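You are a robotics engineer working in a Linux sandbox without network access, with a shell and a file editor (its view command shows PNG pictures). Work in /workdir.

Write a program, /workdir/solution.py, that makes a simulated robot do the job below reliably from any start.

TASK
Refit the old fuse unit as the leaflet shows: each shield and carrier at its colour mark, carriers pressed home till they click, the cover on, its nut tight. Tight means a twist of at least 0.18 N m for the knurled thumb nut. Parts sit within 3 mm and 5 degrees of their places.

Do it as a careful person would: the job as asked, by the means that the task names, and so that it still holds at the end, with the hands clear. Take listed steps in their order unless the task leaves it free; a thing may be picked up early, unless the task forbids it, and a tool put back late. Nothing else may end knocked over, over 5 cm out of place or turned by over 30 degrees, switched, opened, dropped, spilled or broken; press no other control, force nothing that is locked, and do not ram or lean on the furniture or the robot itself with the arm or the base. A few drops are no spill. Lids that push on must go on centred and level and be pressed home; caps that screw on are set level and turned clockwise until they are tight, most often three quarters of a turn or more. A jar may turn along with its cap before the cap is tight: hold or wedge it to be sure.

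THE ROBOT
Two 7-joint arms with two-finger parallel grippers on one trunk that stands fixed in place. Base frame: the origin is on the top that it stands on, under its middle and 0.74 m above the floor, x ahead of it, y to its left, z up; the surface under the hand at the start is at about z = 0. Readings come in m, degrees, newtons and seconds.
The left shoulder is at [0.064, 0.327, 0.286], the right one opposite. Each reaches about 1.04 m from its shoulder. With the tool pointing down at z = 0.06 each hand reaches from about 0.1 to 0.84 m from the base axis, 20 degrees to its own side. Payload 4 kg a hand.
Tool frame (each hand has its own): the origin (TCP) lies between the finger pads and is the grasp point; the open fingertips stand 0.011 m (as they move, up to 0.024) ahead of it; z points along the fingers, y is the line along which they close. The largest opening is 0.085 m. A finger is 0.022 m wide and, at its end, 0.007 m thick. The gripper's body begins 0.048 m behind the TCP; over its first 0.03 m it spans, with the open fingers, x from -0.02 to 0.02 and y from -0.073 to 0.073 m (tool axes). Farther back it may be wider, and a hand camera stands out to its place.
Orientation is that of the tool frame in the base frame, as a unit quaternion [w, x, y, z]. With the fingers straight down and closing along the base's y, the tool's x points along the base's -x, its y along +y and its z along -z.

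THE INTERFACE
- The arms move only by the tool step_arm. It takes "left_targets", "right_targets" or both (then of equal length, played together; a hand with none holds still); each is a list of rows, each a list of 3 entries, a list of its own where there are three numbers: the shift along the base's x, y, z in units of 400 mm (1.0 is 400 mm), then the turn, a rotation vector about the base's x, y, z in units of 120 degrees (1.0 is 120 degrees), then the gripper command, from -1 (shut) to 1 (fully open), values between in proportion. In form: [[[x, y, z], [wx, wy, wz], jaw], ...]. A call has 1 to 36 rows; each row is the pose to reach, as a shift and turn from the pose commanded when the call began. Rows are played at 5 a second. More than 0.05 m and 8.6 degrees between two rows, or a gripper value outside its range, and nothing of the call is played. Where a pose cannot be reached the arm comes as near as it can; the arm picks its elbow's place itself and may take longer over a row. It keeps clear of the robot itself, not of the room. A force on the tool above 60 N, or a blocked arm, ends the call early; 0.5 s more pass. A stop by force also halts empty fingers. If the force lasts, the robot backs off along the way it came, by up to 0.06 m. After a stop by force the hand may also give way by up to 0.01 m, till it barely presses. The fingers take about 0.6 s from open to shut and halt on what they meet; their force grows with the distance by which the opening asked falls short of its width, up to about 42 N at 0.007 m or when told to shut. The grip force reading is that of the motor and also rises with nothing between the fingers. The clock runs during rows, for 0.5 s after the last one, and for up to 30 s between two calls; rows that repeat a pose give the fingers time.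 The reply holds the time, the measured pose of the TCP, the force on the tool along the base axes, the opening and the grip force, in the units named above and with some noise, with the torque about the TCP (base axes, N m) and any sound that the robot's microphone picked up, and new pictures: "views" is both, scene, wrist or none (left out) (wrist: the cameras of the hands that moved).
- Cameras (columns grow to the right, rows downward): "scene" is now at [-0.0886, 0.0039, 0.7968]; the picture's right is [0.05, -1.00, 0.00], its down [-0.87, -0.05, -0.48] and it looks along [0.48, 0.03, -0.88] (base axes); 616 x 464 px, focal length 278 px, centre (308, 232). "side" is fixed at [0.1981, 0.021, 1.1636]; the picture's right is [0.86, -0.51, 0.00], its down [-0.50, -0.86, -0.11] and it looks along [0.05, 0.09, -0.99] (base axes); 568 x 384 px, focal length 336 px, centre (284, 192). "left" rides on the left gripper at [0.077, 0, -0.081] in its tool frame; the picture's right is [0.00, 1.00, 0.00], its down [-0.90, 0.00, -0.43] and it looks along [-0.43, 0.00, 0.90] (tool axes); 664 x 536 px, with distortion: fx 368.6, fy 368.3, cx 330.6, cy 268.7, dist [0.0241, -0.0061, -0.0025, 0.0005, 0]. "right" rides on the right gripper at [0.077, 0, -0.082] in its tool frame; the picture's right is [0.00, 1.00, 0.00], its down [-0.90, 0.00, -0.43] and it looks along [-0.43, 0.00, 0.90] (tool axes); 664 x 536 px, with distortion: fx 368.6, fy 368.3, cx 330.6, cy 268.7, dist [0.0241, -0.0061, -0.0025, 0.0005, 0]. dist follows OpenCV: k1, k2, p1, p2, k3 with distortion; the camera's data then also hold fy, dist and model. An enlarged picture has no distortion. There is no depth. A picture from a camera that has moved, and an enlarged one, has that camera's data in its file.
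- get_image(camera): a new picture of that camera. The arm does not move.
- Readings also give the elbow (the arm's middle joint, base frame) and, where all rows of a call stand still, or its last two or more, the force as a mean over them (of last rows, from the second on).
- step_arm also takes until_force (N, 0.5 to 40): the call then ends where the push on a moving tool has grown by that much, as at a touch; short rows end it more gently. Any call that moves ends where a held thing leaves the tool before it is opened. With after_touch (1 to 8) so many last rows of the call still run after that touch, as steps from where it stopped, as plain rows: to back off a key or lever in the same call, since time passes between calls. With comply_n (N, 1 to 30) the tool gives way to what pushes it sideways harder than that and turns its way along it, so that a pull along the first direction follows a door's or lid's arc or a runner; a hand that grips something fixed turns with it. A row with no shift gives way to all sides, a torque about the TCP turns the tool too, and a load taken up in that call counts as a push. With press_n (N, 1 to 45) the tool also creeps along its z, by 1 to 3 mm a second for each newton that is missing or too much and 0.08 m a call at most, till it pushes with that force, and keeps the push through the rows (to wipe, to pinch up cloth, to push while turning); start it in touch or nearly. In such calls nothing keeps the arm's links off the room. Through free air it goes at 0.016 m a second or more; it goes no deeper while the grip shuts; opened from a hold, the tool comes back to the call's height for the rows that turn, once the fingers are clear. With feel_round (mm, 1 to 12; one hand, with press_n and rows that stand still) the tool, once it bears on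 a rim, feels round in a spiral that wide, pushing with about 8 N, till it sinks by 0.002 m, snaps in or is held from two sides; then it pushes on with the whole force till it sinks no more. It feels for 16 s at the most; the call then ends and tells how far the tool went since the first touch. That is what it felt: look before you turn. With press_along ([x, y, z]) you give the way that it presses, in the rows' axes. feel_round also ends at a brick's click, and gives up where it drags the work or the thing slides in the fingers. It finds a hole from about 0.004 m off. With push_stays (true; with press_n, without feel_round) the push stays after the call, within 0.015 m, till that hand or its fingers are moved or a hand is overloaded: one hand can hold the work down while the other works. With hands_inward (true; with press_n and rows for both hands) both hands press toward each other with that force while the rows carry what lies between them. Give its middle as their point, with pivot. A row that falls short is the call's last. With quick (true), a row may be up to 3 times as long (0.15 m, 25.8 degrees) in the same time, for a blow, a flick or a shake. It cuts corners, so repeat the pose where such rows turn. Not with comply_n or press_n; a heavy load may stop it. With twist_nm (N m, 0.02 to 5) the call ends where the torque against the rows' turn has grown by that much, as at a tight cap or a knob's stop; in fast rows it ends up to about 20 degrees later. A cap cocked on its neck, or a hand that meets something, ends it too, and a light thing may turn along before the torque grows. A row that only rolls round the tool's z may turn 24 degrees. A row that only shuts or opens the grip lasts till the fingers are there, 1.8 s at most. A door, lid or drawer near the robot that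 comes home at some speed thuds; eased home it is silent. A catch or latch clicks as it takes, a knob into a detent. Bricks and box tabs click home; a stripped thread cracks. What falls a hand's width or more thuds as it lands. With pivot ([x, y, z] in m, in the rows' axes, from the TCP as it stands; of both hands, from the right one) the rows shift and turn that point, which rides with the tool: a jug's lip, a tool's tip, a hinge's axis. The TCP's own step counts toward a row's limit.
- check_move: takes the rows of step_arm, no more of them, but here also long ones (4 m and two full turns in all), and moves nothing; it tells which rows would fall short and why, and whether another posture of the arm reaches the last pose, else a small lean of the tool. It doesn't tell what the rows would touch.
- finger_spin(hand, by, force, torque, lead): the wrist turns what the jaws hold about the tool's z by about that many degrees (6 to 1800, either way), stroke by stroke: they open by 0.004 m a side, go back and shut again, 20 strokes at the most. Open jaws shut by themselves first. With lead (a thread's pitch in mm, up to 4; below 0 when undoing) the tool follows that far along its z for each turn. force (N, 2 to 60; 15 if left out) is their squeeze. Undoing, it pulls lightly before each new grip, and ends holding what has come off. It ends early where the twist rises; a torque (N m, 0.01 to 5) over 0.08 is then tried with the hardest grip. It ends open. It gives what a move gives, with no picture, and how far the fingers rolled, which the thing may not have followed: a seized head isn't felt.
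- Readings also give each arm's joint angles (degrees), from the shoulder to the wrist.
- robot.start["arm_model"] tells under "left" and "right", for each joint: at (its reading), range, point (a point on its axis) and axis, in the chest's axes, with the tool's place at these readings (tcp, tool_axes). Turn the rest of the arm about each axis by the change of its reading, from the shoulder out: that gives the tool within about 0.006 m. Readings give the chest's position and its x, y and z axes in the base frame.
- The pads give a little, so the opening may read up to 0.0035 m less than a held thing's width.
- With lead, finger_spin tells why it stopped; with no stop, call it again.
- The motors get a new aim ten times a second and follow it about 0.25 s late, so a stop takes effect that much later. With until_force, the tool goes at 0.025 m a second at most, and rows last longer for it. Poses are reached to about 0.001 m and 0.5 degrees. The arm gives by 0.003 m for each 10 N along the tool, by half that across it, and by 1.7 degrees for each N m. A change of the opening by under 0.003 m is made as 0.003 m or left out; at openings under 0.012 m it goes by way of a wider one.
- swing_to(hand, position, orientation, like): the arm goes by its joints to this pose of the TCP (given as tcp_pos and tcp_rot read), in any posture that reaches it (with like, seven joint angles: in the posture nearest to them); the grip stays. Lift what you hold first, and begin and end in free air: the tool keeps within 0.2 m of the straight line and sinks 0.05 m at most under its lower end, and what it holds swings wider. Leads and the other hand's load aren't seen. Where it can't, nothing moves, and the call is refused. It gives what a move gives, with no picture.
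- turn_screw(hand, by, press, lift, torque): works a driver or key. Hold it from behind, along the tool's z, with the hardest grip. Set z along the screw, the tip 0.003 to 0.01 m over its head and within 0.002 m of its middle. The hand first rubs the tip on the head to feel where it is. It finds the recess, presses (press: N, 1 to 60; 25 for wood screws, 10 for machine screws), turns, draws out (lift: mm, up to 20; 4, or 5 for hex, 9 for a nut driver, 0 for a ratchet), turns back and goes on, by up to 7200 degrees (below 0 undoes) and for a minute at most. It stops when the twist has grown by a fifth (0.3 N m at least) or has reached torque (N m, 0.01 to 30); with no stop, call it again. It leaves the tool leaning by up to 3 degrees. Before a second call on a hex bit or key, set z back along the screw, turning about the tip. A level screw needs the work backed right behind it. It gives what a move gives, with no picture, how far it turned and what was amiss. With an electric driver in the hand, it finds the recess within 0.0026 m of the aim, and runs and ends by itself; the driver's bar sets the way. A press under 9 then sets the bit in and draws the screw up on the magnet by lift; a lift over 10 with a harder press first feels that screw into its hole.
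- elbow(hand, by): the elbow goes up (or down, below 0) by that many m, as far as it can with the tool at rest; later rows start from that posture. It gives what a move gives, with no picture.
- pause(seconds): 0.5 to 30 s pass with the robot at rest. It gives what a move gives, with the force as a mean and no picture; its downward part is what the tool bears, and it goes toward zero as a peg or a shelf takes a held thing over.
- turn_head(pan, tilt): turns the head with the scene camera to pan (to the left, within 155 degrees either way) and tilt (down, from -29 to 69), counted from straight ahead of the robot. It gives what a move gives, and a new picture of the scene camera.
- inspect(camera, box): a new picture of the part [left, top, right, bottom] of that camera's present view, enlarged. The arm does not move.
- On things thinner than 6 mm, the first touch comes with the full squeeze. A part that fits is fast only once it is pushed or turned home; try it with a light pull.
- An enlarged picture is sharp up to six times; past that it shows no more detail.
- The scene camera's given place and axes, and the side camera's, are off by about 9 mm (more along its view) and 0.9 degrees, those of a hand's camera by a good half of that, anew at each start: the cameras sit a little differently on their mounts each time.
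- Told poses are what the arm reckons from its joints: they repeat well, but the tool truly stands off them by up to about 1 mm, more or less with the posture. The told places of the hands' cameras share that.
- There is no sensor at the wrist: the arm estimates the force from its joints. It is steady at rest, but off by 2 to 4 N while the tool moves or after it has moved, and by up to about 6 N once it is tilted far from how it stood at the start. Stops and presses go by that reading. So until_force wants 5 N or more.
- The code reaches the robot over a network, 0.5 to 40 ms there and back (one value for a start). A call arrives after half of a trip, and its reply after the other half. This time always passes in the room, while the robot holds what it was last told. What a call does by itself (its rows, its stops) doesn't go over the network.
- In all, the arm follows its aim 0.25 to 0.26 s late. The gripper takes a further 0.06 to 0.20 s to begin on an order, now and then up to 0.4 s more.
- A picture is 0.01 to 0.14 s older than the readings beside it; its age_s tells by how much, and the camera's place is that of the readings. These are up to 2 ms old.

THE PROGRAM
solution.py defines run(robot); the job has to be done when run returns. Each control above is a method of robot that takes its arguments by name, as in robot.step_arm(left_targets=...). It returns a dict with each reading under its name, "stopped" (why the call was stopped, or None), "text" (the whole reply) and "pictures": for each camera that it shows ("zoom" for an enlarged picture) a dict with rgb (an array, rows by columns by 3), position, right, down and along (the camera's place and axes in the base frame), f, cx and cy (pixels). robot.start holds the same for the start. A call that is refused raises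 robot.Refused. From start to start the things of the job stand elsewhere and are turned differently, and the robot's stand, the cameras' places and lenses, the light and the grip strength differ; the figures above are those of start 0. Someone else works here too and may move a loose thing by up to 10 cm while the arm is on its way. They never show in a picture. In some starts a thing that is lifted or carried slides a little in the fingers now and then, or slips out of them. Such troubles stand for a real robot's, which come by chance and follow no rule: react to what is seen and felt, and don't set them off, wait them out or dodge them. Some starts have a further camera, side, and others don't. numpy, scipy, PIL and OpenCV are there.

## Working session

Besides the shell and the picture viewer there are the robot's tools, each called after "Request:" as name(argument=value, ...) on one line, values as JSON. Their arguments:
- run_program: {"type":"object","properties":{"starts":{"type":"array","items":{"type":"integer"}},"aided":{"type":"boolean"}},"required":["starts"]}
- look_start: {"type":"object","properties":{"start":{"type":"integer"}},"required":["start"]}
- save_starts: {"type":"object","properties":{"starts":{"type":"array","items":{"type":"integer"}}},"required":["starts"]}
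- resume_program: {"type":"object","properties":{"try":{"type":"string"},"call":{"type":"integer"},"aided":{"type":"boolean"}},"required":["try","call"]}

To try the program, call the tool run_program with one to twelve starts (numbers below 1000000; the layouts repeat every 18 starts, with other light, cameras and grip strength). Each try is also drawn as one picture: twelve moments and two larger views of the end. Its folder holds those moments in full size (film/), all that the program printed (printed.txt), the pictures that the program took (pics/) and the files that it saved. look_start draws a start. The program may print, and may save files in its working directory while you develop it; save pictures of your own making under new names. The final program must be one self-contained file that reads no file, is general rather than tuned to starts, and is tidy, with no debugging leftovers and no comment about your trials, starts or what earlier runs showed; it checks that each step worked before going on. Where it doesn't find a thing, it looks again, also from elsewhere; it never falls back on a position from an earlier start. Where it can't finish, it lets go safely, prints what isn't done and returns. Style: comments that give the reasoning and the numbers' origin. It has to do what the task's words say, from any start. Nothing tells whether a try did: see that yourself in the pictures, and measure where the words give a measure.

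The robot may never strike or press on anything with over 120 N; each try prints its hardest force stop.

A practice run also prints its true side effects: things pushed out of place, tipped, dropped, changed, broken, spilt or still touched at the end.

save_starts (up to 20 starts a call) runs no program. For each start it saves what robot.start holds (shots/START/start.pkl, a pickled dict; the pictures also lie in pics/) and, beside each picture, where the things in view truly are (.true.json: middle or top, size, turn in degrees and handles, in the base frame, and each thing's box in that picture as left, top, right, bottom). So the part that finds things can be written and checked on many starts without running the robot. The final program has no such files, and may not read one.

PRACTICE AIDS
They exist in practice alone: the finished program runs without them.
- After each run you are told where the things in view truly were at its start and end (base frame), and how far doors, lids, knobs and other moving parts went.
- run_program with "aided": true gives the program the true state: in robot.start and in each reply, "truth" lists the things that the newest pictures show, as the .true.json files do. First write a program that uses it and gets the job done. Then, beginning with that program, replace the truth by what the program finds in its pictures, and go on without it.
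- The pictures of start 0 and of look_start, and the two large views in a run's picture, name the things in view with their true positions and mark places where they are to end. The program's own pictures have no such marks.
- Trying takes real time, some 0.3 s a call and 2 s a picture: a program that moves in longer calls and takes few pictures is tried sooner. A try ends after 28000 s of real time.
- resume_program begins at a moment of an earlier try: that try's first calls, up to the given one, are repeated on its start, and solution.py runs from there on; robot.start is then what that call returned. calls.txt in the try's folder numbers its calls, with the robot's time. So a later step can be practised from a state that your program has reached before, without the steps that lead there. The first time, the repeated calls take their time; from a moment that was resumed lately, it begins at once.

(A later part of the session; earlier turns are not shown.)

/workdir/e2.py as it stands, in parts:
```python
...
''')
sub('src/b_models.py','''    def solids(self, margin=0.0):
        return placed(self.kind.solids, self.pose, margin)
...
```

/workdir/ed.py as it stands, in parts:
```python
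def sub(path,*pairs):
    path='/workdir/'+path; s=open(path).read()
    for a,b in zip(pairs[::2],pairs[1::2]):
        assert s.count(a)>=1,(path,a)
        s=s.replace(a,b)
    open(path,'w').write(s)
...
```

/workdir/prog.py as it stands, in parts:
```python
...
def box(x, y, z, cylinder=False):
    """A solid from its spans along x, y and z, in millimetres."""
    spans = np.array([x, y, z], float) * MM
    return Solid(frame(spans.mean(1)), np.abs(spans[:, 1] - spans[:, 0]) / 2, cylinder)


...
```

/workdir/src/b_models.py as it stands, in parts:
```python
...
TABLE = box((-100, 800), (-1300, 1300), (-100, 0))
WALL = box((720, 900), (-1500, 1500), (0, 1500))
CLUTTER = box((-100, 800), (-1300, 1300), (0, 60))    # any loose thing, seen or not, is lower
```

```bash
cd /workdir; cat src/d_sight.py src/e_find.py
```

```text
# ---------------------------------------------------------------------------- pictures

# Colour classes. FITTED (a part in its seat) and SUPPORT (holder or cover) are painted in afterwards.
UNKNOWN, FITTED, SUPPORT, TEAL, SHADE, PALE, CREAM, WOOD, BROWN, RED, YELLOW, GREEN, BLUE = range(13)
HUES = {RED: "red", YELLOW: "yellow", GREEN: "green", BLUE: "blue"}


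def camera_pose(picture):
    """The told pose of a camera: x to the picture's right, y down it, z along the view."""
    return frame_of(picture["position"], picture["right"], picture["along"])


def fill(canvas, outline, value):
    if len(outline):
        cv2.fillConvexPoly(canvas, np.rint(outline * 8).astype(np.int32), value, shift=3)


@dataclass(eq=False)
class Camera:
    """A pinhole camera."""
    pose: np.ndarray
    lens: np.ndarray
    size: tuple

    @property
    def eye(self):
        return self.pose[:3, 3]

    def project(self, local):
        """Pixels of points given in the camera's frame."""
        return (local / np.maximum(local[..., 2:], 1 * MM)) @ self.lens[:2].T

    def pixels(self, points):
        return self.project((points - self.eye) @ self.pose[:3, :3])

    def inside(self, pixels, border=0):
        return ((pixels >= border) & (pixels <= np.subtract(self.size, 1 + border))).all(-1)

    def ground(self, pixel, height):
        """Where a pixel's ray passes a height."""
        ray = self.pose[:3, :3] @ np.linalg.solve(self.lens, [*pixel, 1])
        return self.eye + ray * (height - self.eye[2]) / min(ray[2], -0.01)

    def grain(self, point):
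        """The size of a pixel at a point."""
        return max((point - self.eye) @ self.pose[:3, 2], 0.02) / self.lens[0, 0]

    def sample(self, layer, points):
        """A layer of the picture's size, read where these points show; zero out of view."""
        pixels = self.pixels(points)
        nearest = np.clip(np.rint(pixels), 0, np.subtract(self.size, 1)).astype(int)
        return layer[nearest[..., 1], nearest[..., 0]] * self.inside(pixels)

    def hull(self, corners):
        """The outline of a convex body in the picture, cut off 15 mm before the lens."""
        local = (corners - self.eye) @ self.pose[:3, :3]
        ahead = local[:, 2] > 15 * MM
        if not ahead.any():
            return np.zeros((0, 2), np.float32)
        if not ahead.all():
            front = local[ahead, None]
            spans = local[~ahead] - front
            local = np.vstack([local[ahead], *(front + spans * (15 * MM - front[..., 2:]) / spans[..., 2:])])
        return cv2.convexHull(self.project(local).astype(np.float32))[:, 0]

    def steep(self, angle):
        """The pixels whose rays are within this angle of straight down."""
        columns, rows = np.meshgrid(*map(np.arange, self.size))
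        rays = normed(np.dstack([columns, rows, np.ones_like(rows)]) @ inverse(self.lens).T)
        return rays @ self.pose[2, :3] < -math.cos(angle)

    def silhouette(self, solids):
        """The pixels that the solids cover; the camera's own housing is left out."""
        mask = np.zeros(self.size[::-1], np.uint8)
        for solid in solids:
            if solid.distance(self.eye) > 0:
                fill(mask, self.hull(solid.corners), 1)
        return mask > 0

    def top_view(self, layer, middle, half_width, grain):
        """A camera at the same eye that looks straight down on a square, and the layer as it sees it.

        In its picture a thing keeps its shape when it is shifted on the table, so one drawing
        of the thing can be slid over the picture.
        """
        size = 2 * round(half_width / grain)
        focal = (self.eye[2] - middle[2]) / grain
        camera = Camera(frame_of(self.eye, (1, 0, 0), -UP), np.diag([focal, focal, 1.0]), (size, size))
        camera.lens[:2, 2] = size / 2 - camera.pixels(middle)
        warp = self.lens @ self.pose[:3, :3].T @ camera.pose[:3, :3] @ inverse(camera.lens)
        return camera, cv2.warpPerspective(layer, warp, camera.size,
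                                           flags=cv2.INTER_NEAREST | cv2.WARP_INVERSE_MAP)


class View(Camera):
    """A picture without lens distortion, and the camera that took it."""

    def __init__(self, picture, correction=None):
        lens = np.array([[picture["f"], 0, picture["cx"]],
                         [0, picture.get("fy", picture["f"]), picture["cy"]], [0, 0, 1]], float)
        self.image = np.asarray(picture["rgb"], np.float32)
        self.told = camera_pose(picture)
        super().__init__(self.told if correction is None else self.told @ correction,
                         lens, self.image.shape[1::-1])
        if picture.get("dist") is not None:
            maps = cv2.initUndistortRectifyMap(lens, np.array(picture["dist"], float), None,
                                               lens, self.size, cv2.CV_32FC1)
            self.image = cv2.remap(self.image, *maps, cv2.INTER_CUBIC, borderMode=cv2.BORDER_REPLICATE)

    @cached_property
    def tints(self):
        """Log ratios red/green and blue/green, and log brightness, each less the table's own.

        The table is the one large teal surface. Measuring against it takes out the camera's
        colour cast and exposure; what is colourless then reads about 0.24 in the first ratio.
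        """
        smooth = np.maximum(cv2.GaussianBlur(self.image, (0, 0), 0.7), 0)
        red, green, blue = np.log(smooth + 4).transpose(2, 0, 1)
        tints = np.dstack([red - green, blue - green, green])
        teal = tints[(np.abs(tints[..., 0] + 0.3) < 0.18) & (np.abs(tints[..., 1]) < 0.16) & (green > 4.2)]
        return tints - (np.median(teal, 0) if len(teal) > 2000 else np.float32([-0.24, 0, 5.2]))

    @cached_property
    def classes(self):
        """Each pixel's colour class. The limits lie midway between the things' measured tints."""
        red, blue, light = self.tints.transpose(2, 0, 1)
        strength = np.hypot(red - 0.24, blue)
        hue = np.degrees(np.arctan2(-blue, red - 0.24))
        warm = (strength > 0.36) & (hue > -25) & (hue < 120)
        rules = [(UNKNOWN, light + np.maximum(np.maximum(red - 0.24, blue), 0) < -1.5),
                 (BLUE, (blue > 0.25) & (red < 0)), (GREEN, (blue < -0.2) & (red < 0.05)),
                 (RED, warm & (hue < 22)), (BROWN, warm & (light < -0.9)),
                 (YELLOW, warm & (hue > 72) & (strength > 0.5)), (WOOD, warm),
                 (CREAM, (red > 0.12) & (blue < -0.1)), (PALE, red > 0.12),
                 # Lit by the table alone, the sides of a grey part look just like the table in shadow.
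                 (SHADE, (np.abs(blue) < 0.25) & (light < -0.4)), (TEAL, np.abs(blue) < 0.25)]
        return np.select([rule for _, rule in rules], [name for name, _ in rules], UNKNOWN).astype(np.uint8)

    @cached_property
    def table(self):
        return np.isin(self.classes, (TEAL, SHADE))


def slide(camera, evidence, patches):
    """Slide a drawing over the evidence in a top view: the best score, and its shift in pixels.

    The drawing is made of solids, each painted over the last with its weights for the layers
    of the evidence.
    """
    outlines = [camera.hull(solid.corners) for solid, _ in patches]
    corner = np.floor(np.vstack(outlines).min(0))
    width, height = np.ceil(np.vstack(outlines).max(0) - corner).astype(int) + 1
    if max(width, height) > min(camera.size):
        return -np.inf, np.zeros(2)
    drawing = np.zeros((height, width, evidence.shape[2]), np.float32)
    for outline, (_, weights) in zip(outlines, patches):
        fill(drawing, outline - corner, weights)
    _, score, _, spot = cv2.minMaxLoc(cv2.matchTemplate(evidence, drawing, cv2.TM_CCORR))
    return score, spot - corner


def best_pose(camera, evidence, patches, poses):
    """Slide a drawing in each of these poses: the best score, and the pose that it was slid to."""
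    slides = [(*slide(camera, evidence, [(solid.at(pose), weights) for solid, weights in patches]), pose)
              for pose in poses]
    score, shift, pose = max(slides, key=lambda found: found[0])
    place = pose[:3, 3]
    return score, frame(camera.ground(camera.pixels(place) + shift, place[2]) - place) @ pose


def layers(classes, *tables):
    """Layers of evidence: for each table, the worth that it gives to each pixel's class."""
    return np.dstack([np.float32([table.get(name, 0) for name in range(BLUE + 1)])[classes]
                      for table in tables])


def find_edges(view, edges, pose, reach, screens):
    """Look for a model's edges within `reach` pixels across where they should show.

    Gives the model points, the directions of the search, how far along those directions the
    edges lie in the picture, and how plain each is, from 0 to 1.
    """
    rays = normed(carried(inverse(pose), view.eye) - edges["point"])
    facing = np.einsum("nfi,ni->nf", edges["faces"], rays)
    # A crease beside a face seen nearly edge-on would be mistaken for the outline next to it.
    seen = (facing.max(1) > 0) & ((facing.min(1) <= 0) | (edges["crease"] & (facing.min(1) > 0.3)))
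    # A rounded edge shows where the ray grazes it.
    grazing = normed(np.cross(rays, edges["along"]))
    grazing *= np.sign((grazing * edges["faces"].sum(1)).sum(1))[:, None]
    own = edges["point"] + edges["rounding"][:, None] * grazing
    points = carried(pose, own)
    seen &= view.inside(view.pixels(points), reach + 3)
    for solid in screens:
        seen &= ~solid.hides(view.eye, points)
    edges, own, points = edges[seen], own[seen], points[seen]
    if not len(edges):
        return own, np.zeros((0, 2)), np.zeros(0), np.zeros(0)
    pixels = view.pixels(points)
    along, dark = (view.pixels(points + edges[key] @ pose[:3, :3].T * MM) - pixels for key in ("along", "dark"))
    along = normed(along)
    across = along[:, ::-1] * [1, -1]
    steps = np.arange(-2 * reach - 3, 2 * reach + 4) / 2
    lines = pixels[:, None] + across[:, None] * steps[:, None]
    profile = sum(cv2.remap(view.image, (lines + side * along[:, None]).astype(np.float32), None,
                            cv2.INTER_LINEAR) for side in (-1.2, 0, 1.2)) / 3
    change = profile[:, 4:] - profile[:, :-4]
    brighter = change.mean(2)
    # A change of colour counts for more than one of brightness, which a shadow also gives.
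    strength = np.linalg.norm(2 * (change - brighter[..., None]) + brighter[..., None], axis=2)
    strength *= brighter * (dark * across).sum(1)[:, None] <= 0
    before, middle, after, steps = strength[:, :-2], strength[:, 1:-1], strength[:, 2:], steps[3:-3]
    peaks = middle * (middle >= before) * (middle > after)
    pick = np.arange(len(edges)), np.argmax(np.sqrt(peaks) * np.exp(-(steps / reach) ** 2), 1)
    fine = (before - after)[pick] / np.minimum((before + after - 2 * middle)[pick], -1e-3) / 4
    found = (pixels * across).sum(1) + steps[pick[1]] + np.clip(fine, -0.5, 0.5)
    # Grain alone gives peaks of up to about 8 grey levels.
    return own, across, found, np.clip((peaks[pick] - 8) / 25, 0, 1)


def fit_edges(view, edges, pose, spread, screens, axes=np.eye(4)):
    """The pose, near this one, in which a model's edges lie best on those in a view.

    `spread` tells how far it may be off, along and about the given axes; screens(pose) gives
    the solids that may hide edges. Also gives the share of the edges that fit in the end.
    """
    local = inverse(axes) @ pose
    values = np.zeros(6)
    wide = int(np.clip(1.5 * spread[:3].max() / view.grain(pose[:3, 3]), 4, 10))
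    for reach in (wide, wide, 3, 3):
        points, across, found, plain = find_edges(view, edges, pose, reach, screens(pose))

        def misses(trial):
            return (view.pixels(carried(axes @ nudged(local, trial), points)) * across).sum(1) - found

        miss = misses(values)
        slopes = np.column_stack([(misses(values + step) - miss) / 0.01 for step in np.diag(spread * 0.01)])
        change = np.zeros(6)
        for tolerance in (reach / 2, reach / 3, reach / 4):
            # Points on one edge err together, so each counts as if good to 1 pixel only.
            weights = plain / (1 + ((miss + slopes @ change) / tolerance) ** 2)
            change = -np.linalg.solve(slopes.T * weights @ slopes + np.eye(6),
                                      slopes.T * weights @ miss + values / spread)
        values = values + change * spread
        pose = axes @ nudged(local, values)
    hits = np.minimum(2 * plain, 1) * (np.abs(misses(values)) < 1.2)
    return pose, hits.sum() / max(len(hits), 20)


def nudged(pose, values):
    """A pose shifted along, and turned about, the axes of the frame that it is given in."""
    return frame(pose[:3, 3] + values[:3], values[3:6]) @ frame(-pose[:3, 3]) @ pose


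def spread_of(shift, turn):
    return np.append(np.multiply(shift, MM), np.multiply(turn, DEG))


# ---------------------------------------------------------------------------- finding things

def sight_unit(view, near=None):
    """The unit's rough pose: a cream face with a dark switch at one end, and the table round it."""
    middle = np.array([0.3, 0, FACE_HEIGHT]) if near is None else near[:3, 3]
    camera, classes = view.top_view(view.classes, middle, *((0.7, 5 * MM) if near is None else (0.33, 2 * MM)))
    coloured = dict.fromkeys(HUES, 1)
    evidence = layers(classes, {CREAM: 1, PALE: 0.2, TEAL: -1, SHADE: -1}, {BROWN: 1, RED: 1, CREAM: -1, TEAL: -1}, coloured)
    face = Solid(frame((*CASE.pose[:2, 3], 0)), CASE.half * [1, 1, 0])
    patches = [(face.grown(np.array([0.04, 0.04, 0])), (-0.3, 0, 0)), (face, (1, 0, 0)), (SWITCH, (0, 2, 0))]
    patches += [(mark, (0, 0, 3)) for mark in MARKS]
    poses = ([yawed(yaw * DEG, middle) for yaw in range(0, 360, 3)] if near is None
             else [near @ yawed(yaw * DEG) for yaw in np.arange(-4, 4.5, 1)])
    score, pose = best_pose(camera, evidence, patches, poses)
    return pose if score * camera.grain(middle) ** 2 > 0.012 else None    # a third of the face's area


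def sight_leaflet(view, classes):
    """The leaflet's pose, by its foot: a white band with the table before it and at both ends."""
    middle = np.array([0.5, 0, 0])
    camera, classes = view.top_view(classes, middle, 0.75, 4 * MM)
    evidence = layers(classes, {TEAL: -1, SHADE: -1, PALE: 1, CREAM: 0.5})
    width = LEAFLET_HALF_WIDTH
    patches = [(box((-30, 20), (-width - 30, width + 30), (0, 0)), -0.4), (box((0, 30), (-width, width), (0, 0)), 1)]
    score, pose = best_pose(camera, evidence, patches, [yawed(yaw * DEG, middle) for yaw in range(-40, 41, 2)])
    return pose if score * camera.grain(middle) ** 2 > 0.008 else None    # 0.019 with all of it in view


def locate_unit(view, near):
    """The unit's exact pose in the view of a camera that may be off by a centimetre and a degree."""
    pose = sight_unit(view, near)
    if pose is None:
        raise Setback("the unit is not in view")
    for spread in (spread_of((3, 3, 8), (0.3, 0.3, 1)), spread_of((3, 3, 8), (0.9, 0.9, 1))):
        pose, share = fit_edges(view, UNIT_EDGES, pose, spread, lambda at: placed([STUD, SWITCH, LEVER], at, MM))
    if share < 0.4:
        raise Setback("the unit cannot be made out")
    return pose


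def calibrate(sightings, unit):
    """A hand camera's correction and the unit's true pose, from where several views show the unit.

    The camera is off by about 5 mm and half a degree. The unit lies level at a known height.
    Each view adds errors of its own, mostly from the arm's posture.
    """
    spread = np.append(spread_of((5, 5, 5), (0.6, 0.6, 0.6)), spread_of((30, 30, 0.3), (0.03, 0.03, 3)))
    noise = spread_of((0.4, 0.4, 0.4), (0.2, 0.1, 0.1))

    def unknowns(shares):
        values = shares * spread
        return frame(values[:3], values[3:6]), nudged(unit, values[6:])

    def misses(shares):
        correction, pose = unknowns(shares)
        steps = [inverse(pose) @ view.told @ correction @ inverse(view.pose) @ seen for view, seen in sightings]
        return np.concatenate([shares] + [np.append(step[:3, 3], rotation_vector(step)) / noise for step in steps])

    return unknowns(least_squares(misses, np.zeros(12)).x)


def fit_thing(view, kind, pose, spread, screens=(), axes=np.eye(4)):
    """Refine a thing's pose by its edges."""
    return fit_edges(view, kind.edges, pose, spread, lambda at: [*placed(kind.cores, at), *screens], axes)


def fit_load(view, kind, tool, held, opening, lifted):
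    """How a held part sits in the tool frame, or None if that can't be seen.

    The pads centre it and square it, but it may slide and turn between them. To the slanting camera
    a slide along the fingers looks much like one across them. So the place across them is taken while
    the part still stands at its known height, and what changes once it is lifted is put down to its
    weight. What lies behind it has edges too, so the fit is begun from several places.
    """
    screens = placed(finger_solids(opening), tool, 0.5 * MM)
    if lifted:
        searches = [(itertools.product((0,), (-1, 1, 3), (0,)), spread_of((0.4, 0.4, 2), (0.2, 2, 0.2))),
                    (itertools.product(range(-12, 13, 3), (-3, 0, 3, 7, 11), (-24, -12, 0, 12, 24)),
                     spread_of((2, 0.5, 3), (0.2, 6, 0.2)))]
    else:
        searches = [(itertools.product((-2, 0, 2), (0,), (0,)), spread_of((1.5, 0.5, 0.3), (0.2, 1.5, 0.2)))]
    for starts, spread in searches:
        fits = [fit_thing(view, kind, tool @ nudged(held, spread_of((x, 0, z), (0, turn, 0))), spread, screens, tool)
                for x, z, turn in starts]
        pose, share = max(fits, key=lambda fit: fit[1])
        if share > 0.6:
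            return inverse(tool) @ pose
    return None


def coverage(view, evidence, solids):
    """The mean evidence within the solids' outline where there is any, and the share where there is."""
    within = evidence[view.silhouette([solid.grown(-view.grain(solid.pose[:3, 3])) for solid in solids])]
    whole = cv2.contourArea(view.hull(solids[0].corners))
    known = np.count_nonzero(within)
    return within.sum() / max(known, 1), min(known / max(0.8 * whole, 1), 1)


@dataclass
class Blob:
    """A patch of one colour in a picture."""
    area: int
    middle: np.ndarray
    extent: int
    cut_off: float       # the share of its outline that borders on what can't be seen


def blobs(classes, hue):
    """The patches of a colour, largest first, without the thin fringes that edges have."""
    mask = cv2.morphologyEx((classes == hue).astype(np.uint8), cv2.MORPH_OPEN, np.ones((4, 4), np.uint8))
    unseen = np.pad(classes == UNKNOWN, 5, constant_values=True)
    _, labels, stats, middles = cv2.connectedComponentsWithStats(mask)
    for index in 1 + np.argsort(-stats[1:, cv2.CC_STAT_AREA]):
        hull = cv2.convexHull(cv2.findNonZero((labels == index).astype(np.uint8)))
        ring = np.zeros(unseen.shape, np.uint8)
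        cv2.polylines(ring, [hull + 5], True, 1, 8)
        cv2.fillConvexPoly(ring, hull + 5, 0)
        yield Blob(stats[index, cv2.CC_STAT_AREA], middles[index], max(stats[index, 2:4]), unseen[ring > 0].mean())


def sight_large(view, classes, kind, known):
    """The cover or the holder, if enough of it shows. Its last known pose is tried first."""
    own, likely = (BROWN, {PALE: 0.6, CREAM: 0.6, WOOD: 0.2}) if kind is COVER else (WOOD, {BROWN: 0.2})
    table = {TEAL: -1, SHADE: -1, own: 1, **likely}
    evidence = layers(classes, table)[..., 0]
    height = kind.half[2]
    starts = [] if known is None else [known.pose]
    for blob in itertools.islice(blobs(classes, own), 2):
        place = view.ground(blob.middle, height)
        if blob.area * view.grain(place) ** 2 > 0.004:
            camera, seen = view.top_view(classes, place, 0.27, 2.5 * MM)
            patches = [(kind.solids[0].grown(8 * MM), -0.5), (kind.solids[0], 1)]
            pose = best_pose(camera, layers(seen, table), patches,
                             [yawed(yaw * DEG, place) for yaw in range(0, 180, 5)])[1]
            starts.append(best_pose(camera, layers(seen, table), patches,
                                    [pose @ yawed(yaw * DEG) for yaw in range(-3, 4)])[1])
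    for start in starts:
        pose, share = fit_thing(view, kind, start, spread_of((5, 5, 0.5), (0.1, 0.1, 3)))
        filled, shown = coverage(view, evidence, placed(kind.solids, pose))
        if filled > 0.6 and share > 0.35 and shown > (0.15 if known and start is known.pose else 0.5):
            return Thing(kind, "", pose, share * shown, view.grain(pose[:3, 3]))
    return None


def slotted(view, pose):
    """Whether a flat shield in this pose shows its two slots.

    By its outline a shield is easily taken for an upright carrier, whose top bears print instead.
    """
    x, y = np.meshgrid(np.arange(-9.0, 10), np.arange(-23.0, 24))
    face = np.dstack([x, y, np.full_like(x, 6 * np.sign(pose[2, 2]))]) * MM
    darkness = -view.sample(view.image.max(2), carried(pose, face)).astype(np.float32)
    slots = np.float32((np.abs(x) < 5.5) & (np.abs(np.abs(y) - 15) < 2))[2:-2, 2:-2]
    return cv2.matchTemplate(darkness, slots, cv2.TM_CCOEFF_NORMED).max() > 0.68


def collared(view, pose):
    """Whether a nut that lies flat in this pose has its collar up; then it would not take the thread.

    Its outline is the same either way. But its top is plain, while the collar draws a ring: along
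    the radii, the log brightness bends by up to 0.04 on the one and by 0.09 or more on the other.
    """
    spokes = np.column_stack([circle(24), np.zeros(24)])[:, None] * np.arange(5, 11.1, 0.5)[:, None] * MM
    pixels = view.pixels(pose[:3, 3] + NUT.half[2] * UP + spokes).astype(np.float32)
    light = np.log(cv2.remap(cv2.GaussianBlur(view.image.sum(2), (0, 0), 0.6), pixels, None, cv2.INTER_LINEAR) + 30)
    return np.median(np.abs(light[:, 4:] + light[:, :-4] - 2 * light[:, 2:-2]).max(1)) > 0.065


def explain_blob(view, classes, hue, kinds, blob, stands):
    """The part, and its way of lying, that best accounts for a patch of colour."""
    own = (PALE, CREAM) if hue == PALE else (hue,)
    body = {**dict.fromkeys((TEAL, SUPPORT, WOOD, CREAM), -1), SHADE: 0.2 if hue == PALE else -1, **dict.fromkeys(own, 1)}
    # The blades are thin, yet they alone tell a lying carrier from an upright one, so brass weighs much.
    blade = {TEAL: -0.5, YELLOW: 1 if hue == YELLOW else 3, WOOD: 2, BROWN: 1}
    centre = view.ground(blob.middle, 20 * MM)
    camera, seen = view.top_view(classes, centre, blob.extent * view.grain(centre) / 2 + 45 * MM, 1.5 * MM)
    evidence = layers(seen, body, blade)
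    guesses = []
    for kind in kinds:
        # A ring round the body counts against more of the same colour. The drawing gains half
        # a pixel all round, so the body is drawn that much smaller.
        patches = [(kind.solids[0].grown(3 * MM), (-0.5, 0)), *((solid, (0, 1)) for solid in kind.solids[1:]),
                   (kind.solids[0].grown(-0.6 * MM), (1, 0))]
        for rest in kind.rests:
            lopsided = kind is not SHIELD and (rest is ON_SIDE or rest is ON_END)
            yaws = [0] if kind is NUT and rest is not ON_END else range(0, 360 if lopsided else 180, 12)
            for place, odds in stands(view, kind, rest, blob.middle):
                score, pose = best_pose(camera, evidence, patches, [yawed(yaw * DEG, place) @ rest for yaw in yaws])
                guesses.append((score * odds, kind, rest, pose))
    guesses = sorted((guess for guess in guesses if guess[0] > 0), key=lambda guess: -guess[0])[:4]
    found = []
    evidence = layers(classes, body)[..., 0]
    for score, kind, rest, pose in guesses:
        spread = spread_of((3, 3, 0.3), (0.3, 0.3, 8))
        pose, share = fit_thing(view, kind, pose, spread)
        if kind is NUT and rest is FLAT and collared(view, pose):
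            pose, share = fit_thing(view, NUT, NUT.resting(OVER, *pose[:2, 3], NUT.lowest(pose)), spread)
        filled, shown = coverage(view, evidence, [kind.solids[0].at(pose)])
        flat_shield = kind is SHIELD and rest is FLAT
        if filled > 0.5 and shown > 0.5 and (not flat_shield or slotted(view, pose)):
            whole = min(shown / 0.9, 1) * min(1.15 - 1.5 * blob.cut_off, 1)
            match = share * filled * whole * score / guesses[0][0]
            found.append((match + 0.3 * flat_shield, Thing(kind, HUES.get(hue, ""), pose, match, view.grain(centre))))
    return max(found, key=lambda entry: entry[0])[1] if found else None


def whiteness(view, thing):
    """About 2 for a white part and -2 for a grey one, by its upper face.

    Against the table round it, white measures 0.2 to 0.5 in log brightness and grey -0.2 to 0.
    White is also the warmer: 0.27 in log red/blue, to grey's 0.19. In a very bright picture
    white loses both leads, but it alone burns out.
    """
    solid = thing.solids()[0]
    corners = solid.grown(-2 * MM).corners
    top = np.zeros(view.size[::-1], np.uint8)
    fill(top, view.hull(corners[np.argsort(corners[:, 2])[4:]]), 1)
    face, table = view.tints[top > 0], view.tints[view.silhouette([solid.grown(45 * MM)]) & view.table]
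    if not len(face):
        return 0.0
    red, blue, light = np.median(face[face[:, 2] >= np.median(face[:, 2])], 0)
    light -= np.percentile(table[:, 2], 70) if len(table) else 0
    burnt = (view.image[top > 0].min(1) > 240).mean()
    return float((light - 0.1) / 0.2 + (red - blue - 0.23) / 0.04 + 2.5 * burnt)


def sight_parts(view, classes, stands, hue, kinds):
    """The parts of one colour class, and of these kinds, in a view. What is found is wiped out of `classes`."""
    things = []
    # Two parts of one class may run together in one patch, hence the second pass.
    for _ in range(2):
        for blob in blobs(classes, hue):
            grain = view.grain(view.ground(blob.middle, 20 * MM))
            if blob.area * grain ** 2 < 300 * MM * MM or blob.extent * grain > 0.17 or blob.cut_off > 0.45:
                continue
            thing = explain_blob(view, classes, hue, kinds, blob, stands)
            if thing is not None and thing.match > 0.35:
                if hue == PALE:
                    thing.add_shades((whiteness(view, thing),))
                thing.colour = "" if thing.kind is NUT else thing.colour
                classes[view.silhouette(thing.solids(2.5 * MM))] = UNKNOWN
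                things.append(thing)
        if not things:
            break
    return things
```

```bash
cd /workdir; cat ed.py; cat t20.py; cat build.py; cat dev.py | head -120
```

```text
def sub(path,*pairs):
    path='/workdir/'+path; s=open(path).read()
    for a,b in zip(pairs[::2],pairs[1::2]):
        assert s.count(a)>=1,(path,a)
        s=s.replace(a,b)
    open(path,'w').write(s)
def between(path,a,b,new):
    path='/workdir/'+path; s=open(path).read(); i=s.index(a); k=s.index(b,i) if b else len(s)
    open(path,'w').write(s[:i]+new+s[k:])
from sv import *
import time,collections
# t20.py run start snap kindname colour : planner diagnostics
sc,v,d=snap(rundir(sys.argv[1],sys.argv[2]),sys.argv[3]); p=sc.planner; b=sc.bench
K={k.name:k for k in (SHIELD,CARRIER,COVER,NUT)}[sys.argv[4]]; col=sys.argv[5] if len(sys.argv)>5 else ''
a=load(sorted(glob.glob(rundir(sys.argv[1],sys.argv[2])+'/s*_advance.pkl'))[0])
t=b.known(K,col); seat=b.unit@frame((WAYS[a['colours'].index(col)]*MM if col else 0,0,K.seat_height))
print(short(t),[short(x) for x in b.things if not x.seated],'leaflet',b.leaflet[:3,3]*1e3, np.degrees(rotation_vector(b.leaflet)))
print(t.pose.round(2))
C=collections.Counter(); P=collections.Counter()
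for g in p.grips(t):
    for lean,st in p.stances(K,g):
        k=(turns_left(K,st),round(g.lean/DEG),round(lean/DEG),round(float(g.flaw),1)); C[k]+=1
        if k[0]<turns_left(K,t.pose) or k[1]==0:
            for pk in p.picks(t,g): P[k+(pk.arm.side,)]+=1
print('stances',sorted(k for k in C if k[0]<turns_left(K,t.pose)));print('picks',sorted(P))
sa=p.set_aside
def sa2(thing,pick,stance,seat,fussy=True):
    t0=time.time(); m=sa(thing,pick,stance,seat,fussy); print(' set_aside',pick.arm.side,round(pick.grip.lean/DEG),turns_left(K,stance),m and (m.goal[:3,3]*1e3).round(),round(time.time()-t0,1)); return m
p.set_aside=sa2
pa=p.passable
def pa2(t,m): r=pa(t,m); print('  passable',r); return r
p.passable=pa2
print(p.staging(t,seat) is not None)
im=np.zeros(b.bare.shape+(3,),np.uint8); im[b.table]=60; im[b.bare]=(120,160,120); im[b.standing()]=(0,0,200)
cv2.imwrite('v/a.png',cv2.resize(im[::-1,::-1],None,fx=5,fy=5,interpolation=0))
import glob,sys
# usage: build.py [dev.py]  -> solution.py (modules, then optional dev overrides)
src=''.join(open(f).read() for f in sorted(glob.glob('/workdir/src/*.py')))
open('/workdir/prog.py','w').write(src)
open('/workdir/solution.py','w').write(src+''.join('\n\n'+open(f).read() for f in sys.argv[1:]))
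# ---- dev only: logging
np.set_printoptions(precision=1,suppress=True,linewidth=220)
_S=dict(n=0,calls=0,t=0,truth=None,rep=None)
def _save(tag,bench,view=None,**kw):
    _S['n']+=1
    _pk.dump(dict(tag=tag,bench=bench_d(bench),view=view and view_d(view),calls=_S['calls'],t=_S['t'],truth=_S['truth'],**kw),open(f"s{_S['n']:03d}_{tag}.pkl",'wb'))
    return f"[s{_S['n']} c{_S['calls']} t{_S['t']:.0f}]"
def _wrap(cls,name):
    def deco(f):
        old=getattr(cls,name); setattr(cls,name,lambda *a,**k: f(old,*a,**k))
    return deco
class _Robot:
    def __init__(s,r): s.r=r; s.start=r.start; s.Refused=r.Refused
    def __getattr__(s,n):
        def f(**k):
            rep=getattr(s.r,n)(**k); _S['calls']+=1; _S['t']=rep.get('time_s',_S['t'])
            if rep.get('truth'): _S['truth']=rep['truth']
            if rep.get('heard'): print('   heard',rep['heard'],n,'c',_S['calls'])
            if rep.get('stopped'): print('   stopped:',rep['stopped'].split(';')[0][8:150],n,'c',_S['calls'])
            return rep
        return f
def _lie(t):
    z=t.pose[2,:3]; i=np.argmax(np.abs(z)); return 'SEF'[i] if i<2 or z[2]>0 else 'O'
def _short(t): return f"{t.colour[:1]+t.colour[-1:]}.{t.kind.name[:2]}{_lie(t)}({t.place[0]*1e3:.0f},{t.place[1]*1e3:.0f},{t.place[2]*1e3:.0f}|{t.match:.2f})"
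@_wrap(Bench,'study')
def _(old,b,view,*a,**k):
    tag=_save('study' if not k else 'glance',b,view,k=k); t0=_tm.process_time(); f=old(b,view,*a,**k)
    print(tag,'study' if not k else f'glance lf{b.leaflet[:2,3]*1e3}',f'{_tm.process_time()-t0:.1f}s',' '.join(map(_short,f))); return f
_locate=locate_unit
def locate_unit(view,near):
    _save('locate',_S['bench'],view); return _locate(view,near)
@_wrap(Scout,'calibrate_hand')
def _(old,s,arm):
    v=old(s,arm); print('calib',arm.side,len(v),arm.correction[:3,3]*1e3,rotation_vector(arm.correction)/DEG*10,'unit',s.bench.unit[:3,3]*1e3,round(rotation_vector(s.bench.unit)[2]/DEG,2),'t',_S['t']); return v
@_wrap(Scout,'__init__')
def _(old,s,robot):
    old(s,robot); _S['bench']=s.bench; _S['scout']=s
    _pk.dump({k:(v if k!='pictures' else {c:{**p,'rgb':p['rgb'][:4,:4]} for c,p in v.items()}) for k,v in robot.start.items()},open('start.pkl','wb'))
@_wrap(Scout,'peek')
def _(old,s,target):
    print('peek',target*1e3); return old(s,target)
_log=open('log.txt','w',buffering=1); _print=print
def print(*a):
    _print(*a,file=_log)
    if isinstance(a[0],str) and a[0].split(' ')[0] in ('Trying','Stopped:','Not','The','Looking'):
        _print(f"t{_S['t']:.0f} c{_S['calls']}",a[0][:150])
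        import traceback,sys
        if sys.exc_info()[0] not in (None,Setback): _print(traceback.format_exc(),file=_log)
def _d6(P): return f"{P[:3,3]*1e3} {rotation_vector(P)/DEG}"
def _F(arm): return np.array(arm.reply[arm.side+'_ft_force'])
@_wrap(Job,'advance')
def _(old,j,kind,colour):
    print(_save('advance',j.bench,colours=j.colours,head=j.head_correction),'=== advance',colour,kind.name); return old(j,kind,colour)
@_wrap(Planner,'next_move')
def _(old,p,thing,seat,*a,**k):
    t0=_tm.process_time()
    try: m=old(p,thing,seat,*a,**k)
    except Setback: print(_save('noplan',p.bench,thing=_thing_d(thing),seat=seat),'NO PLAN',_short(thing),f'{_tm.process_time()-t0:.0f}s'); raise
    k=m.pick; print('   plan',_short(thing),k.arm.side,'FINAL' if m.final else f'stage {m.goal[:3,3]*1e3}',f'lean {k.grip.lean/DEG:.0f} w{k.grip.width*1e3:.0f} o{k.opening*1e3:.0f} flaw{k.grip.flaw:.1f} {_tm.process_time()-t0:.1f}s'); return m
_fit=fit_thing
def fit_thing(*a,**k):
    r=_fit(*a,**k); _S['fits']=_S.get('fits',[])[-150:]+[r]; return r
@_wrap(Job,'measure_load')
def _(old,j,arm,view,lifted=True):
    tag=_save('load',j.bench,view); g=arm.grip.pose.copy(); _S['fits']=[]; r=old(j,arm,view,lifted)
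    print(tag,'  load' if lifted else '  taken',arm.load,'shift',(arm.grip.pose[:3,3]-g[:3,3])*1e3,rotation_vector(arm.grip.pose@inverse(g))/DEG,'share',round(max(f[1] for f in _S['fits']),2),len(_S['fits']),'w',arm.opening); return r
@_wrap(Bench,'measure_unit')
def _(old,b,view):
    P=old(b,view); print('   unit',_d6(inverse(b.unit)@P)); return P
@_wrap(Job,'aim')
def _(old,j,arm,goal):
    P=old(j,arm,goal)
    if arm.load.kind is CARRIER: print('   aim',_d6(inverse(j.bench.unit)@P@inverse(goal)@j.bench.unit@frame((inverse(j.bench.unit)@goal)[:3,3]*[1,0,0])),'share',round(_S['fits'][-1][1],2))
    return P
@_wrap(Job,'lower')
def _(old,j,arm,goal,*a):
    old(j,arm,goal,*a); g=j.height_over(arm,goal); print('   lower gap',round(g*1e3,1),'off',_d6(inverse(goal)@arm.pose@arm.grip.pose),'F',_F(arm),'t',_S['t'])
@_wrap(Job,'let_go')
def _(old,j,arm):
    print('   let go',arm.side,(inverse(j.bench.unit)@arm.pose@arm.grip.pose)[:3,3]*1e3); return old(j,arm)
@_wrap(Job,'check')
def _(old,j,arm,thing,seat):
    look=arm.look
    def l(): v=look(); _S['tag']=_save('check',j.bench,v,thing=_thing_d(thing),seat=seat); return v
    arm.look=l
    try: old(j,arm,thing,seat)
    finally: del arm.look; P,s=_S['fits'][-1]; print(_S['tag'],'  check',_d6(inverse(seat)@P),round(s,2))
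@_wrap(Job,'press')
def _(old,j,arm,kind,seat):
    h=old(j,arm,kind,seat); print('   PRESS',kind.name,round(h*1e3,1)); return h
@_wrap(Arm,'call')
def _(old,arm,control,**k):
    z=arm.pose[2,3]
    old(arm,control,**k)
    if k.get('press_n',0)>14 or 'feel_round' in k or 'by' in k or _S.get('verbose'): print('   call',{a:b for a,b in k.items() if 'targets' not in a and a not in('press_along','hand')},f'z {z*1e3:.1f}->',arm.pose[:3,3]*1e3,_F(arm),np.degrees(arm.posture).round(),[l[:80] for l in arm.reply['text'].split('\n') if not l.startswith(('left_','right_','time_s','chest','head','left joints','right joints','truth','stopped','heard'))])
_run=run
def run(robot):
    import traceback
    t0=_tm.time()
    try: _run(_Robot(robot))
    except Exception: _print(traceback.format_exc()[-900:])
    _print('real',round(_tm.time()-t0),'cpu',round(_tm.process_time()),'sim',_S['t'])
@_wrap(Arm,'swing')
def _(old,arm,goal):
    q=arm.posture
    try: old(arm,goal)
    except Setback as e:
        P=arm.chain.forward(np.linspace(q,goal,9))[0][:,:3,3]*1e3
        print('   SWING FAILED',arm.side,np.degrees(q).round(),np.degrees(goal).round(),P[0].round(),P[-1].round(),P[:,2].round(),e); raise
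```

```bash
cd /workdir; export OMP_NUM_THREADS=1 OPENBLAS_NUM_THREADS=1; cp -r src src_027; python3 - <<'E'
from ed import *
sub('src/b_models.py','WALL = box((720, 900)','WALL = box((765, 900)')
E
python3 build.py; time python3 t20.py 27 29 142 carrier white 2>&1 | tail -20; cat sv.py | head -40
```

```text
we.caS(731,-612,11|0.58) ['rd.shF(295,-158,44|0.56)', 'we.caS(731,-612,11|0.58)', '.hoF(285,-584,10|0.89)', '.nuF(119,-616,10|0.95)', '.coF(433,57,18|0.90)'] leaflet [ 522.36 -194.7    -1.44] [ 0.19  0.41 -4.16]
[[-0.   -1.   -0.03  0.73]
 [ 0.   -0.03  1.   -0.61]
 [-1.    0.    0.    0.01]
 [ 0.    0.    0.    1.  ]]
stances []
picks []
  passable True
 set_aside right 20 1 [ 540. -580.   11.] 0.4
True
# offline: load snapshots
from dv import *
exec(open('/workdir/snap.py').read())
import os
class R: Refused=KeyError
def scout_of(run):
    r=R(); r.start=load(f'{run}/start.pkl'); return Scout(r)
def rundir(n,s): return f'/workdir/runs/{int(n):03d}_start{s}'
def snap(run,i,sc=None):
    d=load(glob.glob(f'{run}/s{int(i):03d}_*.pkl')[0]); sc=sc or scout_of(run); bench_o(sc.bench,d['bench']); return sc,(d['view'] and view_o(d['view'])),d
def lie(t):
    z=t.pose[2,:3]; i=np.argmax(np.abs(z)); return 'SEF'[i] if i<2 or z[2]>0 else 'O'
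def short(t): return f"{t.colour[:1]+t.colour[-1:]}.{t.kind.name[:2]}{lie(t)}({t.place[0]*1e3:.0f},{t.place[1]*1e3:.0f},{t.place[2]*1e3:.0f}|{t.match:.2f})"
def wire(im,v,solids,col=(255,0,255),k=1):
    for s in solids:
        c=s.corners; n=len(c)//2
        if (((c-v.eye)@v.pose[:3,2])<0.01).any(): continue
        p=np.rint(((v.pixels(c)+.5)*k-.5)*8).astype(int)
        for i in range(n):
            for a,b in ((i,(i+1)%n),(n+i,n+(i+1)%n))+(((i,n+i),) if n==4 else ()): cv2.line(im,tuple(map(int,p[a])),tuple(map(int,p[b])),col,1,cv2.LINE_AA,3)
def show(sc,v,things):
    im=bgr(v)
    for t in things: wire(im,v,t.solids())
    return im
if __name__=='__main__':
    run=rundir(sys.argv[1],sys.argv[2]); ims=[]
    for i in sys.argv[3:]:
        sc,v,d=snap(run,i); c=sc.bench.cleaned(v); f=sc.bench.study(v,**d.get('k',{})); print(i,' '.join(map(short,f))); ims+=[show(sc,v,f),cls(c)]
    sheet(ims,4 if len(ims)>2 else 2,sc=0.7 if len(ims)>2 else 1)
real	0m1.536s
user	0m1.146s
sys	0m0.138s
```

```bash
cd /workdir; grep -n "Trying\|advance\|plan" runs/027_start18/log.txt | sed -n 1,120p | cut -c1-220
```

```text
14:[s17 c36 t92] === advance white shield
16:   plan we.shF(137,266,6|0.84) right stage [140. 140.   6.] lean 40 w52 o60 flaw0.0 0.5s
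18:   plan we.shF(136,265,6|0.84) right stage [140. 140.   6.] lean 40 w52 o60 flaw0.0 0.4s
24:[s23 c63 t134] === advance white shield
26:   plan we.shF(141,141,6|0.84) right FINAL lean 0 w52 o74 flaw0.0 0.2s
28:   plan we.shF(142,141,6|0.96) right FINAL lean 0 w52 o74 flaw0.0 0.1s
39:[s30 c96 t184] === advance yellow shield
41:   plan yw.shF(289,313,6|0.95) right FINAL lean 0 w52 o74 flaw0.0 0.1s
43:   plan yw.shF(288,314,6|1.00) right FINAL lean 0 w52 o74 flaw0.0 0.1s
53:[s37 c126 t227] === advance green shield
55:   plan gn.shF(372,305,6|1.00) right FINAL lean 0 w52 o74 flaw0.0 0.2s
57:   plan gn.shF(371,305,6|0.99) right FINAL lean 0 w52 o74 flaw0.0 0.2s
66:[s44 c156 t271] === advance blue shield
68:   plan be.shF(221,325,6|0.91) right FINAL lean 0 w52 o74 flaw0.0 0.1s
70:   plan be.shF(221,325,6|0.99) right FINAL lean 0 w52 o74 flaw0.0 0.1s
79:[s51 c186 t316] === advance red shield
81:   plan rd.shF(327,445,6|1.00) left FINAL lean 0 w52 o66 flaw0.0 0.1s
83:   plan rd.shF(326,444,6|1.00) left FINAL lean 0 w52 o66 flaw0.0 0.1s
92:[s58 c219 t370] === advance grey shield
94:   plan gy.shF(186,497,6|0.78) left stage [300. 540.   6.] lean 10 w52 o74 flaw0.0 0.6s
96:   plan gy.shF(186,497,6|0.88) left stage [300. 540.   6.] lean 10 w52 o74 flaw0.0 0.6s
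102:[s64 c243 t403] === advance grey shield
104:   plan gy.shF(301,540,6|0.88) left FINAL lean 0 w52 o74 flaw0.0 0.1s
106:   plan gy.shF(301,540,6|0.91) left FINAL lean 0 w52 o74 flaw0.0 0.1s
115:[s71 c273 t444] === advance red carrier
117:   plan rd.caS(104,-59,11|0.82) left stage [ 220. -260.   31.] lean 50 w48 o70 flaw0.0 0.8s
119:   plan rd.caS(105,-60,11|0.85) left stage [ 220. -260.   31.] lean 50 w48 o70 flaw0.0 0.8s
125:[s77 c300 t497] === advance red carrier
127:   plan rd.caF(221,-262,31|0.85) left FINAL lean 0 w48 o70 flaw0.0 0.1s
129:   plan rd.caF(221,-260,31|0.91) left FINAL lean 0 w48 o70 flaw0.0 0.1s
141:[s84 c331 t545] === advance yellow carrier
143:   plan yw.caF(418,-213,34|0.91) left FINAL lean 0 w48 o70 flaw0.0 0.2s
145:   plan yw.caF(419,-213,34|0.86) left FINAL lean 0 w48 o70 flaw0.0 0.2s
157:[s91 c362 t589] === advance grey carrier
159:   plan gy.caS(126,-190,11|0.86) left stage [  60. -140.   31.] lean 30 w48 o70 flaw0.0 1.3s
161:   plan gy.caS(127,-192,11|0.80) left stage [  60. -140.   31.] lean 30 w48 o70 flaw0.0 1.4s
162:Trying again: the fingers did not close on the grey carrier
163:[s94 c375 t612] === advance green carrier
165:   plan gn.caF(340,-270,34|0.78) left FINAL lean 0 w48 o70 flaw0.0 0.2s
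167:   plan gn.caF(339,-269,34|0.74) left FINAL lean 0 w48 o70 flaw0.0 0.1s
179:[s101 c406 t658] === advance white carrier
181:   plan we.caF(421,-265,34|0.81) left FINAL lean 0 w48 o70 flaw0.0 0.2s
183:   plan we.caF(421,-265,35|0.85) left FINAL lean 0 w48 o70 flaw0.0 0.2s
196:[s108 c437 t705] === advance blue carrier
198:   plan be.caF(424,-318,34|0.94) right FINAL lean 0 w48 o70 flaw0.0 0.1s
200:   plan be.caF(424,-318,34|0.87) right FINAL lean 0 w48 o70 flaw0.0 0.1s
213:[s115 c471 t760] === advance grey carrier
222:   plan gy.caS(141,-114,11|0.88) left stage [420. 180.  11.] lean 0 w48 o70 flaw0.0 7.3s
224:   plan gy.caS(142,-114,11|0.65) left stage [420. 180.  11.] lean 0 w48 o70 flaw0.0 6.8s
230:[s128 c507 t825] === advance grey carrier
232:   plan gy.caS(420,180,11|0.65) left stage [420. 300.  11.] lean 0 w48 o70 flaw0.0 12.0s
234:   plan gy.caS(421,180,11|0.68) left stage [420. 300.  11.] lean 0 w48 o70 flaw0.0 11.8s
240:[s134 c530 t877] === advance grey carrier
242:   plan gy.caS(421,300,11|0.68) left stage [420. 220.  11.] lean 0 w48 o70 flaw0.0 16.2s
244:   plan gy.caS(421,300,11|0.64) left stage [420. 220.  11.] lean 0 w48 o70 flaw0.0 15.0s
250:[s140 c553 t936] === advance grey carrier
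252:   plan gy.caS(420,220,12|0.64) left stage [380. 300.  11.] lean 0 w48 o70 flaw0.0 15.6s
254:   plan gy.caS(420,220,11|0.67) left stage [380. 300.  11.] lean 0 w48 o70 flaw0.0 14.0s
260:[s146 c576 t992] === advance grey carrier
262:   plan gy.caS(381,300,11|0.67) left stage [420. 220.  11.] lean 0 w48 o70 flaw0.0 14.9s
264:   plan gy.caS(381,300,11|0.66) left stage [420. 220.  11.] lean 0 w48 o70 flaw0.0 14.5s
270:[s152 c599 t1050] === advance grey carrier
272:   plan gy.caS(420,220,11|0.66) left stage [380. 300.  11.] lean 0 w48 o70 flaw0.0 15.9s
274:   plan gy.caS(420,221,11|0.63) left stage [380. 300.  11.] lean 0 w48 o70 flaw0.0 16.2s
280:[s158 c622 t1110] === advance grey carrier
282:   plan gy.caS(380,300,11|0.63) left stage [420. 220.  11.] lean 0 w48 o70 flaw0.0 15.7s
284:   plan gy.caS(380,300,11|0.64) left stage [420. 220.  11.] lean 0 w48 o70 flaw0.0 15.8s
290:[s164 c645 t1169] === advance grey carrier
292:   plan gy.caS(420,219,11|0.64) left stage [380. 300.  11.] lean 0 w48 o70 flaw0.0 15.9s
294:   plan gy.caS(420,220,11|0.65) left stage [380. 300.  11.] lean 0 w48 o70 flaw0.0 14.6s
300:[s170 c668 t1227] === advance grey carrier
302:   plan gy.caS(380,300,11|0.65) left stage [420. 220.  11.] lean 0 w48 o70 flaw0.0 16.0s
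304:   plan gy.caS(380,300,11|0.70) left stage [420. 220.  11.] lean 0 w48 o70 flaw0.0 16.5s
310:[s176 c692 t1289] === advance grey carrier
312:   plan gy.caS(420,220,11|0.70) left stage [380. 300.  11.] lean 0 w48 o70 flaw0.0 16.7s
314:   plan gy.caS(420,220,11|0.64) left stage [380. 300.  11.] lean 0 w48 o70 flaw0.0 17.6s
320:[s182 c715 t1351] === advance grey carrier
322:   plan gy.caS(380,299,11|0.64) left stage [420. 220.  11.] lean 0 w48 o70 flaw0.0 15.9s
324:   plan gy.caS(380,300,11|0.67) left stage [420. 220.  11.] lean 0 w48 o70 flaw0.0 15.8s
330:[s188 c739 t1411] === advance grey carrier
332:   plan gy.caS(420,219,11|0.67) left stage [380. 300.  11.] lean 0 w48 o70 flaw0.0 17.1s
334:   plan gy.caS(420,220,11|0.64) left stage [380. 300.  11.] lean 0 w48 o70 flaw0.0 17.6s
340:[s194 c762 t1474] === advance grey carrier
342:   plan gy.caS(379,300,11|0.64) left stage [420. 220.  11.] lean 0 w48 o70 flaw0.0 17.0s
344:   plan gy.caS(380,301,11|0.68) left stage [420. 220.  11.] lean 0 w48 o70 flaw0.0 16.6s
350:[s200 c786 t1536] === advance grey carrier
352:   plan gy.caS(420,220,11|0.68) left stage [380. 300.  11.] lean 0 w48 o70 flaw0.0 18.2s
354:   plan gy.caS(421,220,11|0.63) left stage [380. 300.  11.] lean 0 w48 o70 flaw0.0 17.2s
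360:[s206 c809 t1599] === advance grey carrier
362:   plan gy.caS(380,300,11|0.63) left stage [420. 220.  11.] lean 0 w48 o70 flaw0.0 17.4s
364:   plan gy.caS(380,300,11|0.63) left stage [420. 220.  11.] lean 0 w48 o70 flaw0.0 16.7s
370:[s212 c832 t1662] === advance grey carrier
372:   plan gy.caS(420,220,11|0.63) left stage [380. 300.  11.] lean 0 w48 o70 flaw0.0 18.3s
374:   plan gy.caS(420,220,11|0.65) left stage [380. 300.  11.] lean 0 w48 o70 flaw0.0 16.1s
380:[s218 c855 t1723] === advance grey carrier
382:   plan gy.caS(381,300,11|0.65) left stage [420. 220.  11.] lean 0 w48 o70 flaw0.0 16.7s
384:   plan gy.caS(381,301,11|0.65) left stage [420. 220.  11.] lean 0 w48 o70 flaw0.0 16.8s
390:[s224 c878 t1784] === advance grey carrier
392:   plan gy.caS(420,220,11|0.65) left stage [380. 300.  11.] lean 0 w48 o70 flaw0.0 17.5s
394:   plan gy.caS(420,221,11|0.63) left stage [380. 300.  11.] lean 0 w48 o70 flaw0.0 14.9s
400:[s230 c901 t1844] === advance grey carrier
402:   plan gy.caS(381,300,11|0.63) left stage [420. 220.  11.] lean 0 w48 o70 flaw0.0 14.5s
404:   plan gy.caS(381,300,11|0.63) left stage [420. 220.  11.] lean 0 w48 o70 flaw0.0 14.2s
410:[s236 c924 t1900] === advance grey carrier
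412:   plan gy.caS(421,220,11|0.63) left stage [380. 300.  11.] lean 0 w48 o70 flaw0.0 15.6s
414:   plan gy.caS(422,220,11|0.65) left stage [380. 300.  11.] lean 0 w48 o70 flaw0.0 14.2s
420:[s242 c947 t1958] === advance grey carrier
422:   plan gy.caS(381,300,11|0.65) left stage [420. 220.  11.] lean 0 w48 o70 flaw0.0 14.3s
424:   plan gy.caS(381,300,11|0.61) left stage [420. 220.  11.] lean 0 w48 o70 flaw0.0 14.6s
430:[s248 c969 t2014] === advance grey carrier
432:   plan gy.caS(421,220,11|0.61) left stage [380. 300.  11.] lean 0 w48 o70 flaw0.0 14.7s
434:   plan gy.caS(421,221,11|0.64) left stage [380. 300.  11.] lean 0 w48 o70 flaw0.0 15.4s
440:[s254 c992 t2072] === advance grey carrier
442:   plan gy.caS(381,300,11|0.64) left stage [420. 220.  11.] lean 0 w48 o70 flaw0.0 16.7s
444:   plan gy.caS(381,300,11|0.65) left stage [420. 220.  11.] lean 0 w48 o70 flaw0.0 16.2s
450:[s260 c1015 t2132] === advance grey carrier
452:   plan gy.caS(420,219,11|0.65) left stage [380. 300.  11.] lean 0 w48 o70 flaw0.0 16.7s
454:   plan gy.caS(420,220,11|0.61) left stage [380. 300.  11.] lean 0 w48 o70 flaw0.0 17.0s
460:[s266 c1038 t2194] === advance grey carrier
462:   plan gy.caS(380,300,11|0.61) left stage [420. 220.  11.] lean 0 w48 o70 flaw0.0 15.9s
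```

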